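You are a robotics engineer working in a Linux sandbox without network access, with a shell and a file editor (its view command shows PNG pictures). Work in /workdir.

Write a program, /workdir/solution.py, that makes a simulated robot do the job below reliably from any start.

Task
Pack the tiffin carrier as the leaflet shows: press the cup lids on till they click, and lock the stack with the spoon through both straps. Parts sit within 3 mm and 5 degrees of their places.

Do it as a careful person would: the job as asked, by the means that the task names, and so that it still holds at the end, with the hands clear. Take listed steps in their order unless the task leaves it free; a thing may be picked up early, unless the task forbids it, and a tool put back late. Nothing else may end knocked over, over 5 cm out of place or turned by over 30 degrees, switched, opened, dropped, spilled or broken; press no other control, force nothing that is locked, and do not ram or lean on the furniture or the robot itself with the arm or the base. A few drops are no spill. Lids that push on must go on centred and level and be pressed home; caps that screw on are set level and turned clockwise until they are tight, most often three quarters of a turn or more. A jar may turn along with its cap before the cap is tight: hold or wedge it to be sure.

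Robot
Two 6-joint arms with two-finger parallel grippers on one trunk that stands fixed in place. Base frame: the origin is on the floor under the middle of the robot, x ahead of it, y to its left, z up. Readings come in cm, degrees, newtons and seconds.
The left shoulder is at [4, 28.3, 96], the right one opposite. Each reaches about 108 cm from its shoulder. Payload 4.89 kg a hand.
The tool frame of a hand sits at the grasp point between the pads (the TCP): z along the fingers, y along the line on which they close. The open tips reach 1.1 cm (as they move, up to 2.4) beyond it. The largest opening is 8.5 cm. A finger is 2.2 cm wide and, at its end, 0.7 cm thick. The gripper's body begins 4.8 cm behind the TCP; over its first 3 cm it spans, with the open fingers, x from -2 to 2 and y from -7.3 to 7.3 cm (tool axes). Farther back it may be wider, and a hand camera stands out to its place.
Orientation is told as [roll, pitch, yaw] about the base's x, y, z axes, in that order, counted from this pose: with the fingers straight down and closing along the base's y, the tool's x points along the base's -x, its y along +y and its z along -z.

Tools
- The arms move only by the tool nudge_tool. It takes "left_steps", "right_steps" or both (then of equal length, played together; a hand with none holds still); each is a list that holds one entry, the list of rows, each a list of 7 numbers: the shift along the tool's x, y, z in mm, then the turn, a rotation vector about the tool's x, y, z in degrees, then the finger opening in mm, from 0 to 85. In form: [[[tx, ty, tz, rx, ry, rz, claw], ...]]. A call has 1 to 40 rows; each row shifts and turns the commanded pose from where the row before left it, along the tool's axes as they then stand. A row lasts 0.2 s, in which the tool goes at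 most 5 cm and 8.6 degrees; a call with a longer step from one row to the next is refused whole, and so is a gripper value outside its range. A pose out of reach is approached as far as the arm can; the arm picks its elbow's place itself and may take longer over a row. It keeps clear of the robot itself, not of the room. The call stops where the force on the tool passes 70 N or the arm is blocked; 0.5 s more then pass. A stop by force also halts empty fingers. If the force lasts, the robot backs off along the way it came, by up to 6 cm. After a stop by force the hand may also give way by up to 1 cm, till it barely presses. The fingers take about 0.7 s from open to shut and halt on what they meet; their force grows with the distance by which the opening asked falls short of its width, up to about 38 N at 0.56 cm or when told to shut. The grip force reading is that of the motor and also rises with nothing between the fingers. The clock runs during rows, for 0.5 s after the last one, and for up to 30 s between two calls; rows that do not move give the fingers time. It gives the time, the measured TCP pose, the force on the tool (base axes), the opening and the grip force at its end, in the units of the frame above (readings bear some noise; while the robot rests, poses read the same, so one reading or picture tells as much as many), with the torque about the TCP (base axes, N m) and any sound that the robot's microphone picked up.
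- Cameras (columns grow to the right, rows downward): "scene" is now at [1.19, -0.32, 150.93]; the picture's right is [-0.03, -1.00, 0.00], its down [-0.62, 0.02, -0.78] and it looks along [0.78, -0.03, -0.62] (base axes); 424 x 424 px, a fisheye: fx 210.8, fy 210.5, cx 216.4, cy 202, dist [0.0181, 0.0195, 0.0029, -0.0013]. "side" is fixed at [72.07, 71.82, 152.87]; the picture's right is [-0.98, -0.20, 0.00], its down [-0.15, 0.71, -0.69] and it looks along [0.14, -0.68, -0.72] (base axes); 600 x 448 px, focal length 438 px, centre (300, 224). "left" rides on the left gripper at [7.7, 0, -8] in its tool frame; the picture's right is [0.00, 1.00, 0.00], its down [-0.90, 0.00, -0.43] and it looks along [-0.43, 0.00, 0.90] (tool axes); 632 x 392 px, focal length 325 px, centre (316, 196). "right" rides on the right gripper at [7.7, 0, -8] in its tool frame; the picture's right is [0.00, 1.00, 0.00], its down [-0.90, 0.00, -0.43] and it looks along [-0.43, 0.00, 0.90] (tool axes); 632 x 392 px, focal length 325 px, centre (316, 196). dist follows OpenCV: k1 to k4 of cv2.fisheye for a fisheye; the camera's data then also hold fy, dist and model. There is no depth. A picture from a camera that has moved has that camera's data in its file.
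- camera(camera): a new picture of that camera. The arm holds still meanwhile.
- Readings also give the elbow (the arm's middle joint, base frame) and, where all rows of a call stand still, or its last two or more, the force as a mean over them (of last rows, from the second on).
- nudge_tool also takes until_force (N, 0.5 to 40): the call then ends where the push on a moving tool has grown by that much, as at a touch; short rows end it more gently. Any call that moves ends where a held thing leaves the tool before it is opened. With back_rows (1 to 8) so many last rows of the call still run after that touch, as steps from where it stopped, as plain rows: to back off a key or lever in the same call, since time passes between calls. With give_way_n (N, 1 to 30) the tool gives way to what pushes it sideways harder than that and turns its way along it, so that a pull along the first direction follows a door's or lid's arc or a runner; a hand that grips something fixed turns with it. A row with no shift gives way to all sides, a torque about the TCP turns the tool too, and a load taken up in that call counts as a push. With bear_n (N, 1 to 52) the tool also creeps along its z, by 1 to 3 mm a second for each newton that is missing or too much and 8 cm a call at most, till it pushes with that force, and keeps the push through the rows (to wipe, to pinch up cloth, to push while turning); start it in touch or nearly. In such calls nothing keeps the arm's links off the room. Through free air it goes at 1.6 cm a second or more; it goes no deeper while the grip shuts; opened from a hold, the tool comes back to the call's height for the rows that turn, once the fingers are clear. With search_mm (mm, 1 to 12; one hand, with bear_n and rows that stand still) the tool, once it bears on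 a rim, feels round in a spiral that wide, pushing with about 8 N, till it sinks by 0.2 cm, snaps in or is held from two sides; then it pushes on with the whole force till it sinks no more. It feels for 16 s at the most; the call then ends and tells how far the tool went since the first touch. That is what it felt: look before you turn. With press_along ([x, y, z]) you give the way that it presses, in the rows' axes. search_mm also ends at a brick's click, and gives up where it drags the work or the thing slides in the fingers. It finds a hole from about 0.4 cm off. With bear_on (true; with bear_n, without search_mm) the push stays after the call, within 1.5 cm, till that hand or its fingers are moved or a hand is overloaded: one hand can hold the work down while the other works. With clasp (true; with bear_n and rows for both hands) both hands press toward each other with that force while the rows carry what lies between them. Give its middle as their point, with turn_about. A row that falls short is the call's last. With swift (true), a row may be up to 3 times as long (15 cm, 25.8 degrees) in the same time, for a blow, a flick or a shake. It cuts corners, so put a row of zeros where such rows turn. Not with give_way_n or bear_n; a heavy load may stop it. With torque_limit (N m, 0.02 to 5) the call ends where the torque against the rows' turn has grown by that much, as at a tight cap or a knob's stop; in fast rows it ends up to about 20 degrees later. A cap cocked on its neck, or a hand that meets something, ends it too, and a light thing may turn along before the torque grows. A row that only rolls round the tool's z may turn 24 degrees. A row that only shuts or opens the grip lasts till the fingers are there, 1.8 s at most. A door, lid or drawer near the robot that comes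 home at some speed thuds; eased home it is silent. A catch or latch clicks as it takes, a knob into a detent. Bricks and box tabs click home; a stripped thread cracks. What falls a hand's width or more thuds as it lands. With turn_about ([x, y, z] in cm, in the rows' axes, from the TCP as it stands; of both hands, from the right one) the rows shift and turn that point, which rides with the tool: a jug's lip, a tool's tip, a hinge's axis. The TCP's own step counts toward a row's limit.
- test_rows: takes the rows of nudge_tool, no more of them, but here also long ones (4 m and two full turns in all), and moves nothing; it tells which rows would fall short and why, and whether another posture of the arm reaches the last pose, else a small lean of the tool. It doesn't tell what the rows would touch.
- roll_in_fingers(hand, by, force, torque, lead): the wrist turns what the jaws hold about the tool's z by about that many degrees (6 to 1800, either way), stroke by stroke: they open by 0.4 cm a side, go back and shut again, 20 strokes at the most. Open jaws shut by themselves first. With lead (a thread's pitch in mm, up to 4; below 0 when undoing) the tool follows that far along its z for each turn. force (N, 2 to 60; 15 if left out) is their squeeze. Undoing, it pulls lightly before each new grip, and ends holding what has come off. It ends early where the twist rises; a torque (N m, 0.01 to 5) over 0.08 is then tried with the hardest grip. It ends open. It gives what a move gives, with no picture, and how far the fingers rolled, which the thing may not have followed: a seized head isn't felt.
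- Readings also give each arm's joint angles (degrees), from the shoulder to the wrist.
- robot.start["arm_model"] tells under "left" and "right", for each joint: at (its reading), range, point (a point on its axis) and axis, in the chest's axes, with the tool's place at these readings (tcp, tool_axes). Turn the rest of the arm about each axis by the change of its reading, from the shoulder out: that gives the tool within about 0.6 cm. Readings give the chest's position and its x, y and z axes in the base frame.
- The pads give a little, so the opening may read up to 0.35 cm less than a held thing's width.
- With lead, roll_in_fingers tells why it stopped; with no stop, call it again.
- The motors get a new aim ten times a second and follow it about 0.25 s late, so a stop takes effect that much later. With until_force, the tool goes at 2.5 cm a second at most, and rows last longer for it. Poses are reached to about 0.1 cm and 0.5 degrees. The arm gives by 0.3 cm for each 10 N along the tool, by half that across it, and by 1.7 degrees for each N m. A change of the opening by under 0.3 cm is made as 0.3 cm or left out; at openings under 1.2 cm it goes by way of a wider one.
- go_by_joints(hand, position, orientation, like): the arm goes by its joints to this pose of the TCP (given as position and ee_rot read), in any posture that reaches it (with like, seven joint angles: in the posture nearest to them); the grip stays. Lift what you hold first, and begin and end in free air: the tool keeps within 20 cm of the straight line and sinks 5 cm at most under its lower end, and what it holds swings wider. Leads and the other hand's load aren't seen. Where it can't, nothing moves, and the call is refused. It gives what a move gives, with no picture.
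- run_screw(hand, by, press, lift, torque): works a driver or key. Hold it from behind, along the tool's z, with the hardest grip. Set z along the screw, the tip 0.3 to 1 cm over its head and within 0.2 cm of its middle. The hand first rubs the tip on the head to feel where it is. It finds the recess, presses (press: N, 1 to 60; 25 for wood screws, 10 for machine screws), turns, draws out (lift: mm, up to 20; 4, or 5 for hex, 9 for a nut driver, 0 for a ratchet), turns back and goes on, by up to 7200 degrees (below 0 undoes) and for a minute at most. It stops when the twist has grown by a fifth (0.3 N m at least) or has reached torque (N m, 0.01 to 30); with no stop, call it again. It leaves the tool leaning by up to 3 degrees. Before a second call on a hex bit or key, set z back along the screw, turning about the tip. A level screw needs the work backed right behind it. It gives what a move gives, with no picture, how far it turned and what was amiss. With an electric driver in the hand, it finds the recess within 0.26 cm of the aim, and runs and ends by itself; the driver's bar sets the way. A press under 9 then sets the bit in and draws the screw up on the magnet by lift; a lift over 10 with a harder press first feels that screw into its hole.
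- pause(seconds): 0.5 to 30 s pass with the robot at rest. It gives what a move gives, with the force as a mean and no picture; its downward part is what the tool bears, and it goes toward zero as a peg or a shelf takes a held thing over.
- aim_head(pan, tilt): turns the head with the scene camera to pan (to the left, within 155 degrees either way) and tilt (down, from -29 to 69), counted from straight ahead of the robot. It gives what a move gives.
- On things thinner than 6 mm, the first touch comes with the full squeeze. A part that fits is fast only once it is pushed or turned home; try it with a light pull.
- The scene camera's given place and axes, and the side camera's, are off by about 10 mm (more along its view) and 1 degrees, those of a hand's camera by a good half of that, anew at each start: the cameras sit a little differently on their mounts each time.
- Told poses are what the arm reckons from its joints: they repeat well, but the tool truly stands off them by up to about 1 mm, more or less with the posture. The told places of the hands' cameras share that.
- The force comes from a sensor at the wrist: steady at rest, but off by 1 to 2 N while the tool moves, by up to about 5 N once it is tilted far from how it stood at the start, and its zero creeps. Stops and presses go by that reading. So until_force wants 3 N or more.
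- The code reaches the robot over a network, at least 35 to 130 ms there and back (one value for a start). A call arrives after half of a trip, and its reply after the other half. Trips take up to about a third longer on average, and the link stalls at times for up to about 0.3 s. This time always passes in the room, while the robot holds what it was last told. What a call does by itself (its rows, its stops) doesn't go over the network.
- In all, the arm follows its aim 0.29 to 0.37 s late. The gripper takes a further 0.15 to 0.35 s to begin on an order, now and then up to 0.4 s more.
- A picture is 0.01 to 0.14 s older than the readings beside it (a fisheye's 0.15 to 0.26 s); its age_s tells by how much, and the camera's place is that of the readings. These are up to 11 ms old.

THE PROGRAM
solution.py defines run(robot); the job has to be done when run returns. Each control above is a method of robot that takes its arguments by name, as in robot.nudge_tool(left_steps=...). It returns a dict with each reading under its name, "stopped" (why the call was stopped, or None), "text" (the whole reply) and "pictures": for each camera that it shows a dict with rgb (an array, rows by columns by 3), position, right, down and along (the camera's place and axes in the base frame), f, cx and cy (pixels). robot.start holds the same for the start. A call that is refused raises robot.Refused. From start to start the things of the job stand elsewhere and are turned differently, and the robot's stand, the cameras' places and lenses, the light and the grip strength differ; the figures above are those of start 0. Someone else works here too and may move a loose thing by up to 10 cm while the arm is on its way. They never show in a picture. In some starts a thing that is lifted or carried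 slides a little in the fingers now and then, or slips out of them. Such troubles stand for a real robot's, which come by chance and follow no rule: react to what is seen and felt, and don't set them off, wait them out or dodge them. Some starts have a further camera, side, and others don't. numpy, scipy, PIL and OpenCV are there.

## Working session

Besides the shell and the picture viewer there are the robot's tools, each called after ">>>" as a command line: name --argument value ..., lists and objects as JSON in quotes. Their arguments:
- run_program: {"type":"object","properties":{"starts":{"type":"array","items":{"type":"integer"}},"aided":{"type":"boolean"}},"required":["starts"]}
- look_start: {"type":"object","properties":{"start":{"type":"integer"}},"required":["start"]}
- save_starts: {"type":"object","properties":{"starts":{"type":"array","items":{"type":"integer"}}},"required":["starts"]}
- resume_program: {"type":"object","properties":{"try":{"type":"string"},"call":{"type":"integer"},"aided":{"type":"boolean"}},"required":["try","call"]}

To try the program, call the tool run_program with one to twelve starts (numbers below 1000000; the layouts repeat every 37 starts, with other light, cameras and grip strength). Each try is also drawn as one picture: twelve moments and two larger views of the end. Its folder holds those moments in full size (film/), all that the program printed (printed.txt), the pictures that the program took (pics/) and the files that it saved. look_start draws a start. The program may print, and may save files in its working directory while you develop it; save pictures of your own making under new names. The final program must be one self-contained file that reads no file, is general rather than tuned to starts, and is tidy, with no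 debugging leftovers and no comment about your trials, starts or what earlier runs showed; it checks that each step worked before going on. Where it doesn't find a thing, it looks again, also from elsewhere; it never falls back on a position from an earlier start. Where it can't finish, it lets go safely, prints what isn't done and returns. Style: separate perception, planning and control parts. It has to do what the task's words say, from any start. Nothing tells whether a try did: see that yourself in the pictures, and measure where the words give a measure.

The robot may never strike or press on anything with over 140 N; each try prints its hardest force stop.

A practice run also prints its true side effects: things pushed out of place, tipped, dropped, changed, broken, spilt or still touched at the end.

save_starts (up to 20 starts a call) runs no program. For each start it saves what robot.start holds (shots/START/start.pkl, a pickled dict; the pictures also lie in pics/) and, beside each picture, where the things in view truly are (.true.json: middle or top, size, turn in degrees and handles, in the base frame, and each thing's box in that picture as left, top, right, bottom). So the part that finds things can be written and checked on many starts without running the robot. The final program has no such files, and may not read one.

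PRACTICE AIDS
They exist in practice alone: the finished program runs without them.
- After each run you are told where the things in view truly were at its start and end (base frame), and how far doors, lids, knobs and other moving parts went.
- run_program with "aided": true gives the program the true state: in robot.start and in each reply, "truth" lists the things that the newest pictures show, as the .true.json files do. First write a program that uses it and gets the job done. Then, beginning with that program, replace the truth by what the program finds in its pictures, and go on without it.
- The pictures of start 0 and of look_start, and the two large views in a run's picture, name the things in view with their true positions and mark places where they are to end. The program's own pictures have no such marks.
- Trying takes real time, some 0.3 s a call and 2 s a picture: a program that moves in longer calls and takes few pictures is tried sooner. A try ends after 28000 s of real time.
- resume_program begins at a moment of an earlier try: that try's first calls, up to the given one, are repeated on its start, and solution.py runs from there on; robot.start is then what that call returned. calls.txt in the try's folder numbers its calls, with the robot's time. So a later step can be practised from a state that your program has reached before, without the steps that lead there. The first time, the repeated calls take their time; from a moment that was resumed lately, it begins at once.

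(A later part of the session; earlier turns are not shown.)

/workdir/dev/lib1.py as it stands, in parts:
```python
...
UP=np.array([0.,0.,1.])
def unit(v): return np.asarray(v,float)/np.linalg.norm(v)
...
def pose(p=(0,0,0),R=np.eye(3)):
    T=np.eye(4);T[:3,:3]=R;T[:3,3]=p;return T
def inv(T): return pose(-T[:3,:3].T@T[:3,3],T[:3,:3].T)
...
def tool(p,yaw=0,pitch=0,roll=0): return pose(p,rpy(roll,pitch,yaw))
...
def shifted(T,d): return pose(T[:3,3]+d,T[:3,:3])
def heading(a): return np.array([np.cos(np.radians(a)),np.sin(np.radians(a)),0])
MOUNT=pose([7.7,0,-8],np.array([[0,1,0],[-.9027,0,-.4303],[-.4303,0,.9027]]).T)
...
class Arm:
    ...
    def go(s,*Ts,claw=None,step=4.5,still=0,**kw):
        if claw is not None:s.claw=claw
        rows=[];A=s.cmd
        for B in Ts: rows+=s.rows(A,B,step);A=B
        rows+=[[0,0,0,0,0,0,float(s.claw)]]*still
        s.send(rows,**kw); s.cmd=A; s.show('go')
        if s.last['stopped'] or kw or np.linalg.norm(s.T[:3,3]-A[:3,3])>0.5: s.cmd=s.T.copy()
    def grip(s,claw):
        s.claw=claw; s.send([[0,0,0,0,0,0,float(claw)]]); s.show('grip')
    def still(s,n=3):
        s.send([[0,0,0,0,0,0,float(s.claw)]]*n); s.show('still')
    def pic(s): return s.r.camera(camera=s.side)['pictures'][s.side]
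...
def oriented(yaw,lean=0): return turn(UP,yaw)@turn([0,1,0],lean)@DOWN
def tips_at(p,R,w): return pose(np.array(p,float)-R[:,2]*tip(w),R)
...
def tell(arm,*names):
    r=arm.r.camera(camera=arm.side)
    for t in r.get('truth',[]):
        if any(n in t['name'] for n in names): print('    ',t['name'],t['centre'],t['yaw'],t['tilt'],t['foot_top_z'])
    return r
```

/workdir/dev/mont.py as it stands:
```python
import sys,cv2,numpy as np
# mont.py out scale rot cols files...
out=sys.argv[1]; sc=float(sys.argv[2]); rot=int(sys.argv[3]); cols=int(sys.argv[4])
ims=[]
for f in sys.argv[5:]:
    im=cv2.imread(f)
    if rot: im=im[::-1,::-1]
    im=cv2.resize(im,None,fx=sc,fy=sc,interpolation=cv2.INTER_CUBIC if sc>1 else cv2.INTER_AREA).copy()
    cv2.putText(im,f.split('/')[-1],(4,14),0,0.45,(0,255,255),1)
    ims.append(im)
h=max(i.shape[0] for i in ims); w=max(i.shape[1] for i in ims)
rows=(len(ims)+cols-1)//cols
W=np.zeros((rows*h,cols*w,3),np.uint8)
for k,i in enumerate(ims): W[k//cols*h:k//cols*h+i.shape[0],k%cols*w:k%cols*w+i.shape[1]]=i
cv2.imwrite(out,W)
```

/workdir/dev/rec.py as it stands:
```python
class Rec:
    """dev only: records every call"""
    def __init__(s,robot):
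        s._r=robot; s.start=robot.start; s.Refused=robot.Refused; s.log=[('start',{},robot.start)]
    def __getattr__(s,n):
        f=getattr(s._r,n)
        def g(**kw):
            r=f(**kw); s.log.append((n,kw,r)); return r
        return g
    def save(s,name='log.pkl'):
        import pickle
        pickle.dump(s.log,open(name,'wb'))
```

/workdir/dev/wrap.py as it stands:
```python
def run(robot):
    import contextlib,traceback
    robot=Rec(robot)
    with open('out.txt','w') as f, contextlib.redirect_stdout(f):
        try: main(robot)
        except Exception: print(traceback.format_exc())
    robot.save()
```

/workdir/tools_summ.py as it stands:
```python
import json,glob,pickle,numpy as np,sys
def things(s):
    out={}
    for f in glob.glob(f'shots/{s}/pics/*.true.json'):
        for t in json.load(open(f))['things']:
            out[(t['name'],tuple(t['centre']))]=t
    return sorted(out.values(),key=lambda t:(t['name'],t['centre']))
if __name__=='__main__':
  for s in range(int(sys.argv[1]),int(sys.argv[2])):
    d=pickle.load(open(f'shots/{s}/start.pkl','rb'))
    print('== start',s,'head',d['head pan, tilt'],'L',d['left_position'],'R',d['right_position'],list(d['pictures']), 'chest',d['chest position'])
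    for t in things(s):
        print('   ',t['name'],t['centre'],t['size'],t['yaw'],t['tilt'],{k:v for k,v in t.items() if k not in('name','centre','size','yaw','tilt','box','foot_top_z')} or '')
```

```bash
cd /workdir; python -c "
import cv2,numpy as np
for f in ['003_right','006_right','008_right','010_right','012_right','014_right','017_right','019_right','025_left','027_left','030_left','032_left','034_left','037_left']:
    im=cv2.imread(f'pics/leaf_{f}.png'); m=im.sum(2)>0; ys,xs=np.where(m); print(f,im.shape,xs.min(),xs.max(),ys.min(),ys.max())
"; python dev/mont.py pics/m1.png 0.3 0 4 pics/leaf_*.png
```

```text
003_right (1280, 1760, 3) 93 1759 0 923
006_right (1280, 1760, 3) 112 1759 0 911
008_right (1280, 1760, 3) 214 1759 0 865
010_right (1280, 1760, 3) 936 1759 126 906
012_right (1280, 1760, 3) 673 1759 114 930
014_right (1280, 1760, 3) 648 1759 109 933
017_right (1280, 1760, 3) 871 1759 560 1269
019_right (1280, 1760, 3) 830 1759 559 1278
025_left (1280, 1760, 3) 0 1759 0 863
027_left (1280, 1760, 3) 0 1759 0 846
030_left (1280, 1760, 3) 0 968 0 582
032_left (1280, 1760, 3) 0 1036 103 921
034_left (1280, 1760, 3) 0 1381 92 930
037_left (1280, 1760, 3) 0 867 536 1266
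```

View /workdir/pics/m1.png

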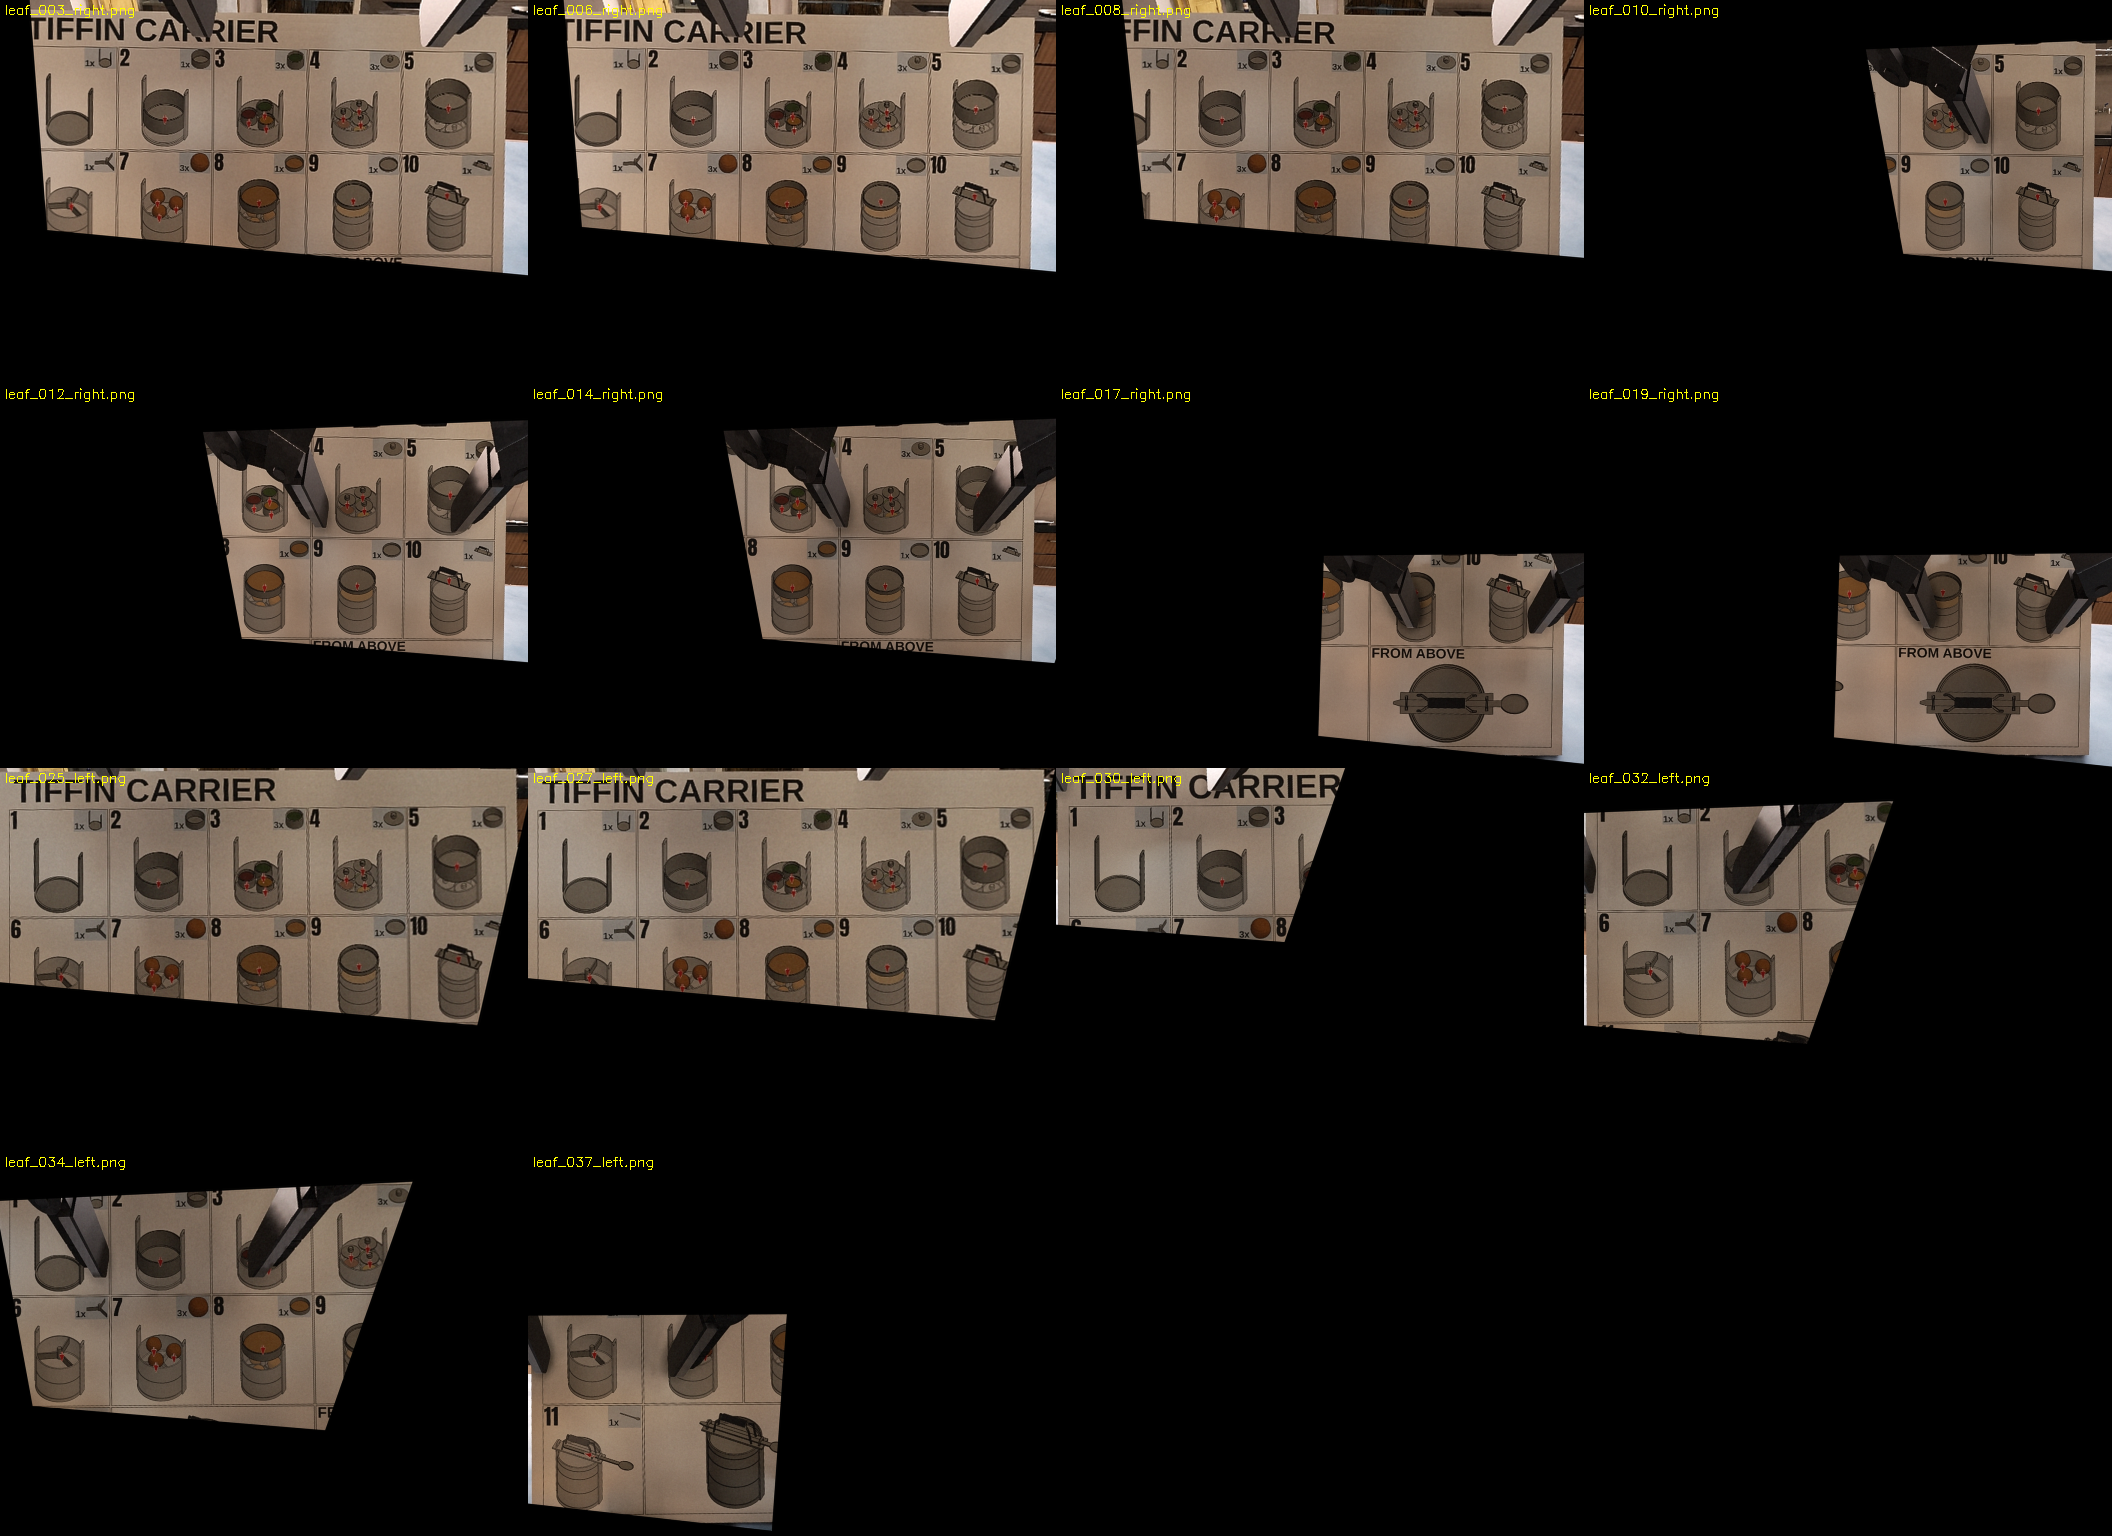

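View /workdir/runs/010_start6/film.png

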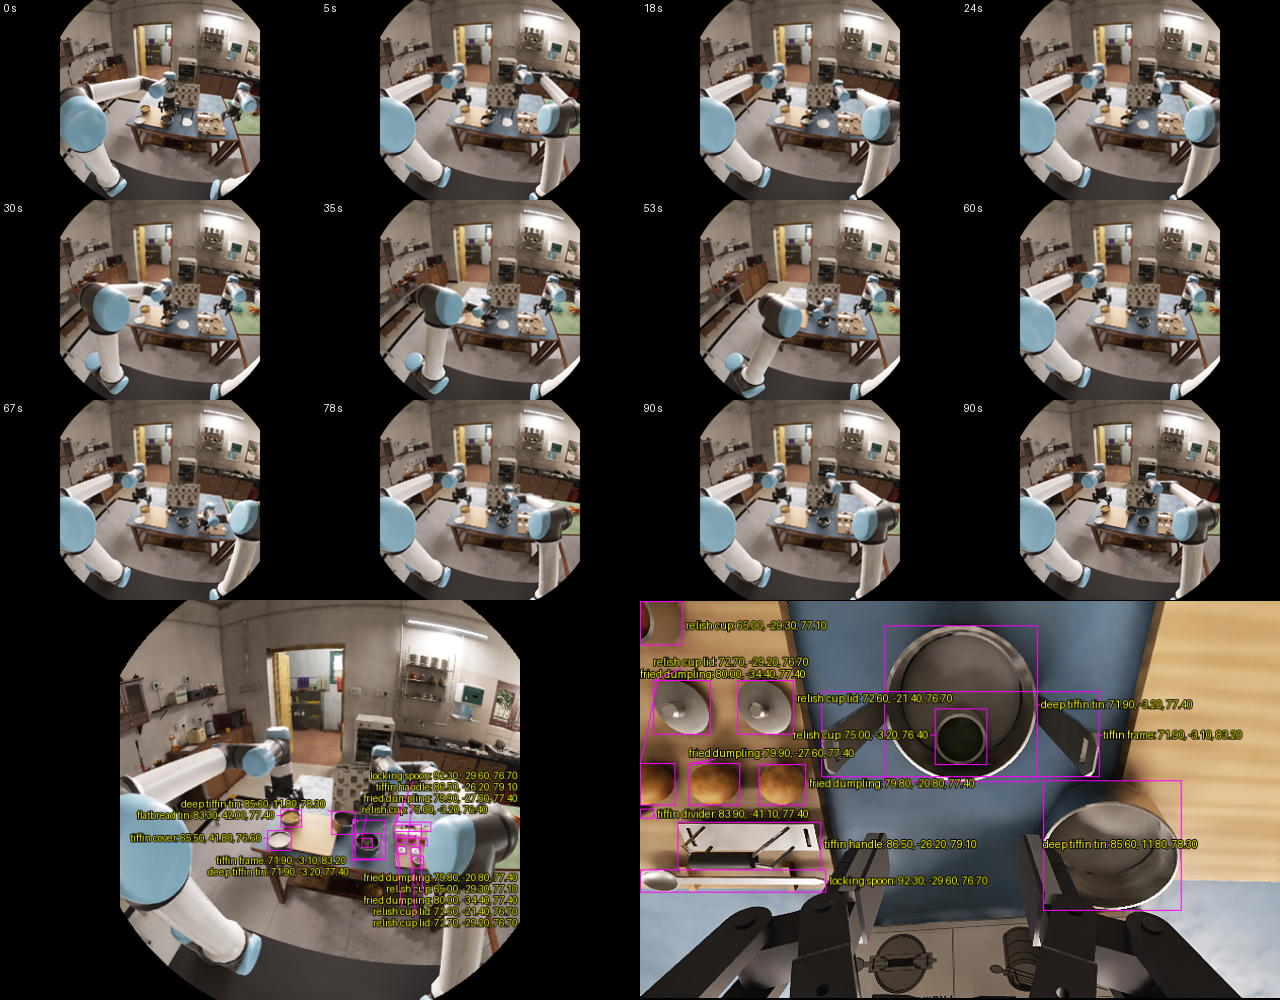

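```bash
cd /workdir; cat > dev/zoom.py <<'E'
import cv2,numpy as np,sys
def zoom(f,x0,y0,w,h,s,grid=10,gamma=0.8):
    im=cv2.imread(f)[y0:y0+h,x0:x0+w].astype(np.float32)
    im=(np.clip(im/np.percentile(im,99.5),0,1)**gamma*255).astype(np.uint8)
    im=cv2.resize(im,None,fx=s,fy=s,interpolation=cv2.INTER_CUBIC)
    if grid:
      for x in range(-(-x0//grid)*grid,x0+w,grid):
        X=int((x-x0+.5)*s); cv2.line(im,(X,0),(X,6),(0,255,255),1)
        if x%(2*grid)==0: cv2.putText(im,str(x),(X-12,18),0,0.38,(0,255,255),1)
      for y in range(-(-y0//grid)*grid,y0+h,grid):
        Y=int((y-y0+.5)*s); cv2.line(im,(0,Y),(6,Y),(0,255,255),1)
        if y%(2*grid)==0: cv2.putText(im,str(y),(8,Y+4),0,0.38,(0,255,255),1)
    return im
if __name__=='__main__':
    a=sys.argv; cv2.imwrite(a[1],zoom(a[2],*map(int,a[3:8])))
E
python -c "
import sys; sys.path.insert(0,'dev')
from zoom import *
a=zoom('pics/leaf_012_right.png',790,270,190,240,4)
b=zoom('pics/leaf_014_right.png',1100,270,190,240,4)
c=zoom('pics/leaf_034_left.png',100,580,190,260,4)
d=zoom('pics/leaf_034_left.png',440,580,190,260,4)
cv2.imwrite('pics/m1.png',np.hstack([a,b])); cv2.imwrite('pics/m2.png',np.hstack([c,d]))"
```

```text
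(no output)
```

View /workdir/pics/m1.png

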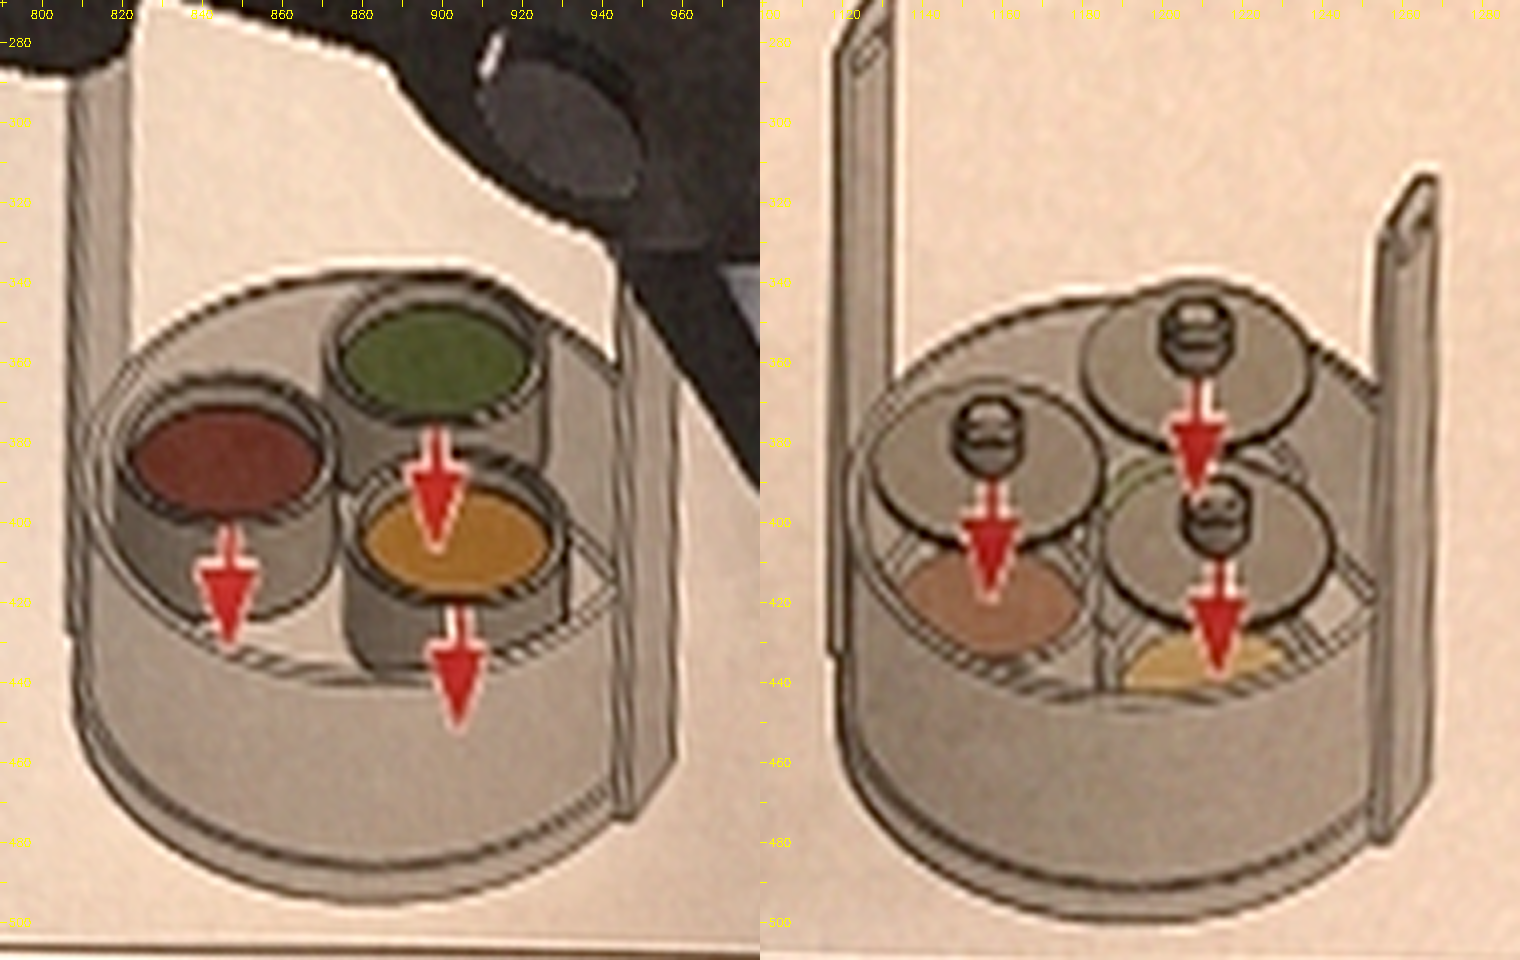

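View /workdir/pics/m2.png

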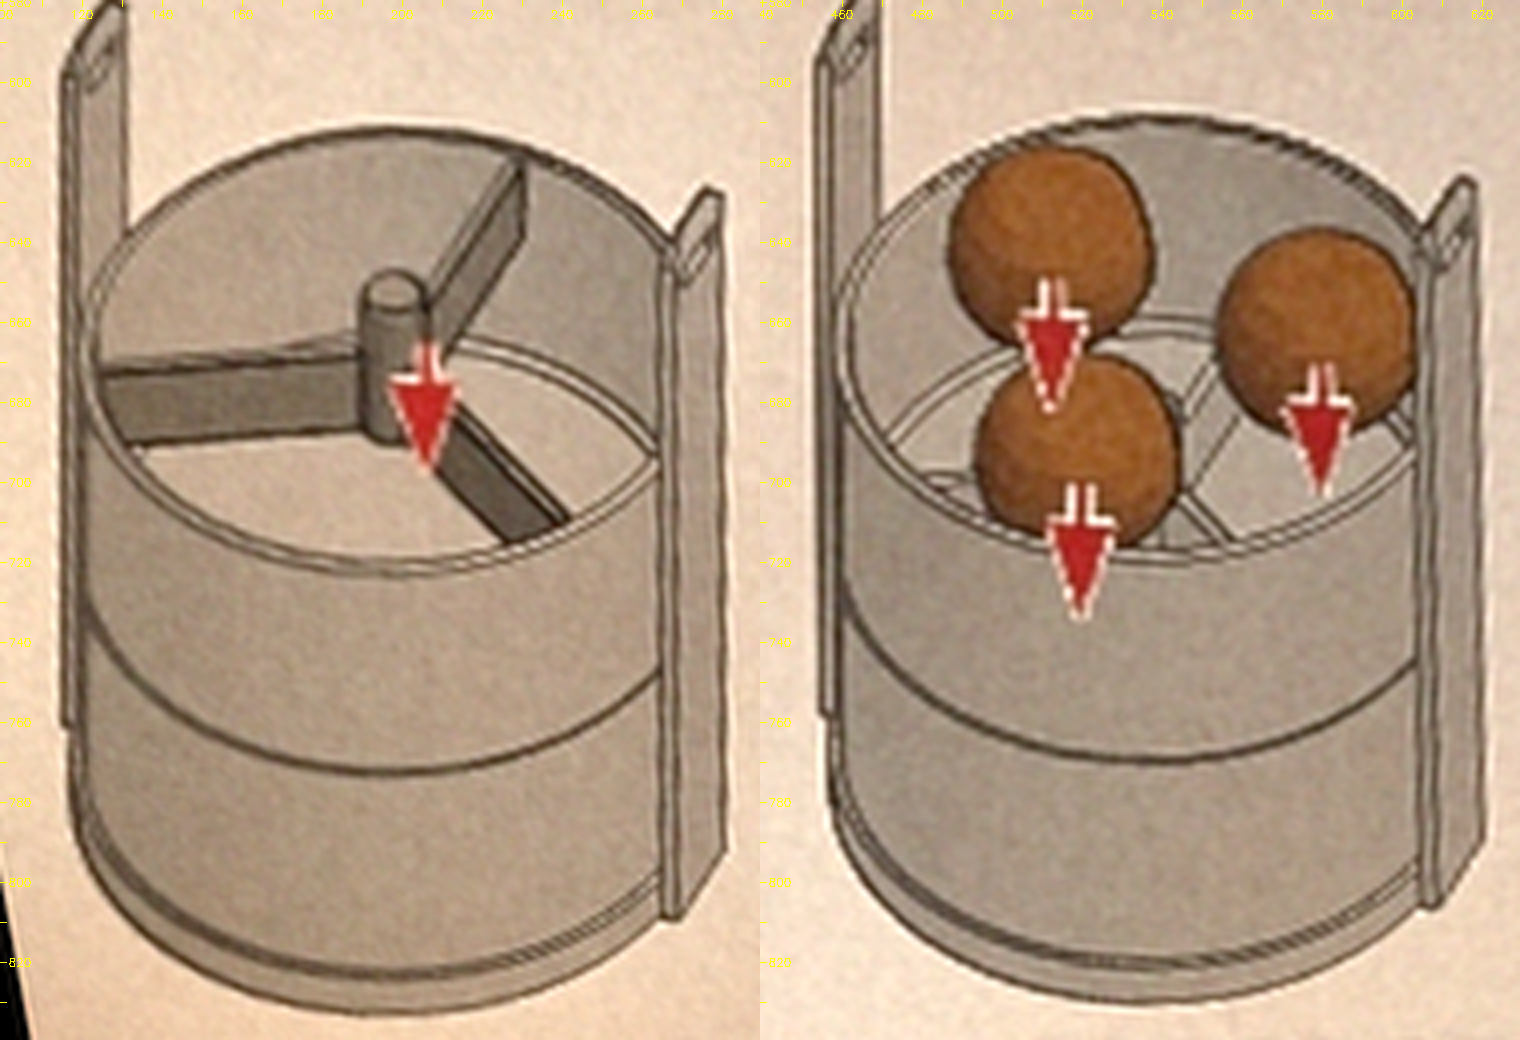

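```bash
cd /workdir; tail -3 runs/010_start6/calls.txt | cut -c1-200; python - <<'E'
from tools_summ import *
for s in range(37):
    T=things(s); f=[t for t in T if t['name']=='tiffin frame']; sp=[t for t in T if t['name']=='locking spoon']
    print(s,f[0]['centre'][:2] if f else None,f[0]['yaw'] if f else None, sp[0]['centre'][:2] if sp else None, sp[0]['yaw'] if sp else None,end=' | ')
E
cat > dev/e2.py <<'E'
def cam_at(eye,target,up=UP):
    z=unit(np.array(target,float)-eye); x=unit(np.cross(z,up)); y=np.cross(z,x)
    return pose(eye,np.array([-x,-y,z]).T)@inv(MOUNT)
def main(robot):
    R=Arm(robot,'right');L=Arm(robot,'left')
    tc=np.array([71.9,-3.2,74.9])
    for cc,b,yaw,lean in (([65.0,-29.3,78.6],120,-60,13),([70.7,-38.1,78.6],240,60,13)):
        cc=np.array(cc); O=oriented(yaw,lean); G=tips_at(cc-[0,0,1.3],O,4.7)
        R.go(shifted(R.cmd,[0,0,104-R.cmd[2,3]]),shifted(G,[0,0,24]),shifted(G,[0,0,4]),claw=62); tell(R,'cup'); R.go(G,until_force=5); R.grip(0); R.go(shifted(G,[0,0,22]));tell(R,'cup')
        P=shifted(G,tc+3.1*heading(b)+[0,0,3]-cc)
        R.go(shifted(P,np.r_[0,0,21]-2.5*heading(b))); R.go(shifted(P,np.r_[0,0,9]-1.5*heading(b)),shifted(P,[0,0,3.5]),until_force=5);R.pic(); R.go(shifted(P,[0,0,-0.8]),until_force=4,step=0.3); R.still(); tell(R,'cup','deep','frame')
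        R.grip(54); R.still(); A=R.cmd.copy(); R.go(shifted(A,[0,0,2]),shifted(A,np.r_[0,0,9]-1.5*heading(b)),shifted(A,np.r_[0,0,20]-2.5*heading(b)),until_force=5);tell(R,'cup','deep','frame')
    # lid, shown to the other hand
    cc=np.array([72.6,-21.4,77.8]); G=tips_at(cc-[0,0,1.1],oriented(0,-10),1.3)
    R.go(shifted(G,[0,0,24]),shifted(G,[0,0,3]),claw=35); tell(R,'lid'); R.go(G,until_force=5); R.grip(0); R.go(shifted(G,[0,0,24]));tell(R,'lid')
    S=shifted(G,np.array([60,-10,102])-cc); R.go(S)
    L.go(cam_at(np.array([60,12,102.]),[60,-10,101])); tell(L,'lid')
    L.go(cam_at(np.array([60,5,101.]),[60,-10,103])); tell(L,'lid')
    L.go(cam_at(np.array([60,12,102.]),[60,-10,101])); L.go(tool([55,30,108]))
    P=shifted(G,np.array([75.0,-3.2,77.9+2.2])-cc)
    R.go(shifted(P,[0,0,21]),shifted(P,[0,0,3]),still=2); tell(R,'cup')
    R.go(shifted(P,[0,0,-1.5]),until_force=4,step=0.2); R.still(); tell(R,'cup')
    for k in range(8):
        R.go(shifted(R.cmd,[0,0,-0.15]),still=2)
    tell(R,'cup'); R.go(shifted(R.cmd,[0,0,0.8]),still=2); R.grip(30); R.go(shifted(R.cmd,[0,0,19])); tell(R,'cup','deep','frame')
E
cat dev/lib1.py dev/rec.py dev/e2.py dev/wrap.py > solution.py
```

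```text
54 87.9 s nudge_tool
55 89.6 s nudge_tool
56 89.7 s camera
0 [86.4, -4.1] 8.0 [103.3, -30.0] -90.0 | 1 [65.8, -54.6] 169.0 [53.1, -78.5] -135.0 | 2 [83.4, 4.6] -35.0 [98.3, -25.0] -90.0 | 3 [77.9, -7.8] -35.0 [93.2, -30.5] -90.0 | 4 [88.1, -3.3] -159.0 [93.3, -29.9] -90.0 | 5 [86.7, -4.2] -108.0 [93.2, -29.4] -90.0 | 6 [75.9, -6.5] -54.0 [92.3, -29.6] -89.0 | 7 [79.2, -4.4] -62.0 [93.3, -29.9] -90.0 | 8 [72.3, -2.3] 4.0 [93.3, -29.9] -90.0 | 9 [82.3, -2.5] -75.0 [97.2, -26.6] -89.0 | 10 [84.9, -2.6] 122.0 [93.3, -30.0] -90.0 | 11 [77.2, -4.2] 178.0 [93.3, -30.0] -90.0 | 12 [84.8, -9.9] -60.0 [97.0, -32.8] -91.0 | 13 [85.0, -2.4] 116.0 [92.5, -31.7] -91.0 | 14 [85.1, -17.1] 125.0 [97.9, -41.6] -92.0 | 15 [86.9, -4.7] -158.0 [92.9, -26.5] -89.0 | 16 [75.8, -5.0] -38.0 [92.9, -30.1] -90.0 | 17 [76.6, -5.9] -67.0 [93.1, -31.3] -90.0 | 18 [76.4, -14.5] 103.0 [93.3, -39.9] -90.0 | 19 [86.7, -1.3] -178.0 [92.1, -33.6] -96.0 | 20 [79.7, -10.6] -12.0 [93.3, -34.9] -90.0 | 21 [79.7, -9.8] -127.0 [93.3, -34.9] -90.0 | 22 [92.9, -6.7] 105.0 [98.3, -34.9] -90.0 | 23 [84.7, -4.6] -174.0 [93.2, -36.4] -91.0 | 24 [83.0, -9.9] -141.0 [103.3, -34.9] -90.0 | 25 [87.6, -8.9] 28.0 [98.3, -34.9] -90.0 | 26 [85.3, 2.0] 97.0 [97.1, -26.6] -93.0 | 27 [80.0, -2.9] -8.0 [97.4, -26.2] -90.0 | 28 [78.2, -16.4] -171.0 [97.0, -41.5] -89.0 | 29 [78.6, -1.2] -67.0 [98.3, -25.0] -90.0 | 30 [89.5, 3.0] 92.0 [97.2, -23.3] -88.0 | 31 [84.5, 2.1] 143.0 [98.3, -23.2] -90.0 | 32 [77.2, -6.6] -99.0 [92.6, -36.8] -93.0 | 33 [81.9, 3.4] 103.0 [98.3, -25.0] -90.0 | 34 [78.6, -5.1] -1.0 [92.7, -27.7] -88.0 | 35 [86.7, -12.8] 163.0 [91.9, -37.7] -90.0 | 36 [92.3, -15.6] -15.0 [98.3, -39.9] -90.0 | 
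```

>>> resume_program --try "010_start6" --call 55 --aided true

```text
start 6: the program ran to its end; ended at 211 s after 63 calls; force stops 0; side effects: tiffin lid is still touched; tiffin frame is still touched; picture: runs/011_start6/film.png
truly, at the start (base frame, cm): tiffin frame middle [75.9, -6.5, 83.2], turned -54.0 degrees; deep tiffin tin middle [69.5, 13.8, 78.6], turned 151.0 degrees; tiffin cover middle [65.5, 41.8, 76.6], turned -159.0 degrees; flatbread tin middle [83.3, 42.0, 77.4], turned -164.0 degrees; relish cup middle [64.9, -21.5, 77.1], turned 91.0 degrees; tiffin divider middle [83.9, -41.1, 77.4], turned 1.0 degrees; fried dumpling middle [79.8, -20.8, 77.4], turned 91.0 degrees; relish cup middle [65.0, -29.3, 77.1], turned 91.0 degrees; deep tiffin tin middle [85.6, 11.8, 78.3], turned -179.0 degrees; fried dumpling middle [79.9, -27.6, 77.4], turned 131.0 degrees; tiffin handle middle [86.5, -26.2, 79.1], turned -89.0 degrees; relish cup middle [70.7, -38.1, 77.1], turned 33.0 degrees; fried dumpling middle [80.0, -34.4, 77.4], turned 171.0 degrees; locking spoon middle [92.3, -29.6, 76.7], turned -89.0 degrees; relish cup lid middle [72.6, -21.4, 76.7], turned 91.0 degrees; relish cup lid middle [72.7, -29.2, 76.7], turned 91.0 degrees
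truly, at the end (base frame, cm): tiffin frame middle [71.8, -3.3, 101.7], turned -90.0 degrees; deep tiffin tin middle [72.0, -3.3, 95.9], turned 149.0 degrees; tiffin cover middle [65.5, 41.8, 76.6], turned -159.0 degrees; flatbread tin middle [83.3, 42.0, 77.4], turned -164.0 degrees; relish cup middle [75.0, -3.3, 94.9], turned 91.0 degrees; tiffin divider middle [83.9, -41.1, 77.4], turned 1.0 degrees; fried dumpling middle [79.8, -20.8, 77.4], turned 91.0 degrees; relish cup middle [70.5, -0.7, 94.9], turned 91.0 degrees; deep tiffin tin middle [85.6, 11.8, 78.3], turned -179.0 degrees; fried dumpling middle [79.9, -27.6, 77.4], turned 131.0 degrees; tiffin handle middle [86.5, -26.2, 79.1], turned -89.0 degrees; relish cup middle [70.3, -5.9, 94.8], turned 32.0 degrees; fried dumpling middle [80.0, -34.4, 77.4], turned 171.0 degrees; locking spoon middle [92.3, -29.6, 76.7], turned -89.0 degrees; relish cup lid middle [75.0, -3.3, 102.1], turned 91.0 degrees; relish cup lid middle [72.7, -29.2, 76.7], turned 91.0 degrees
```

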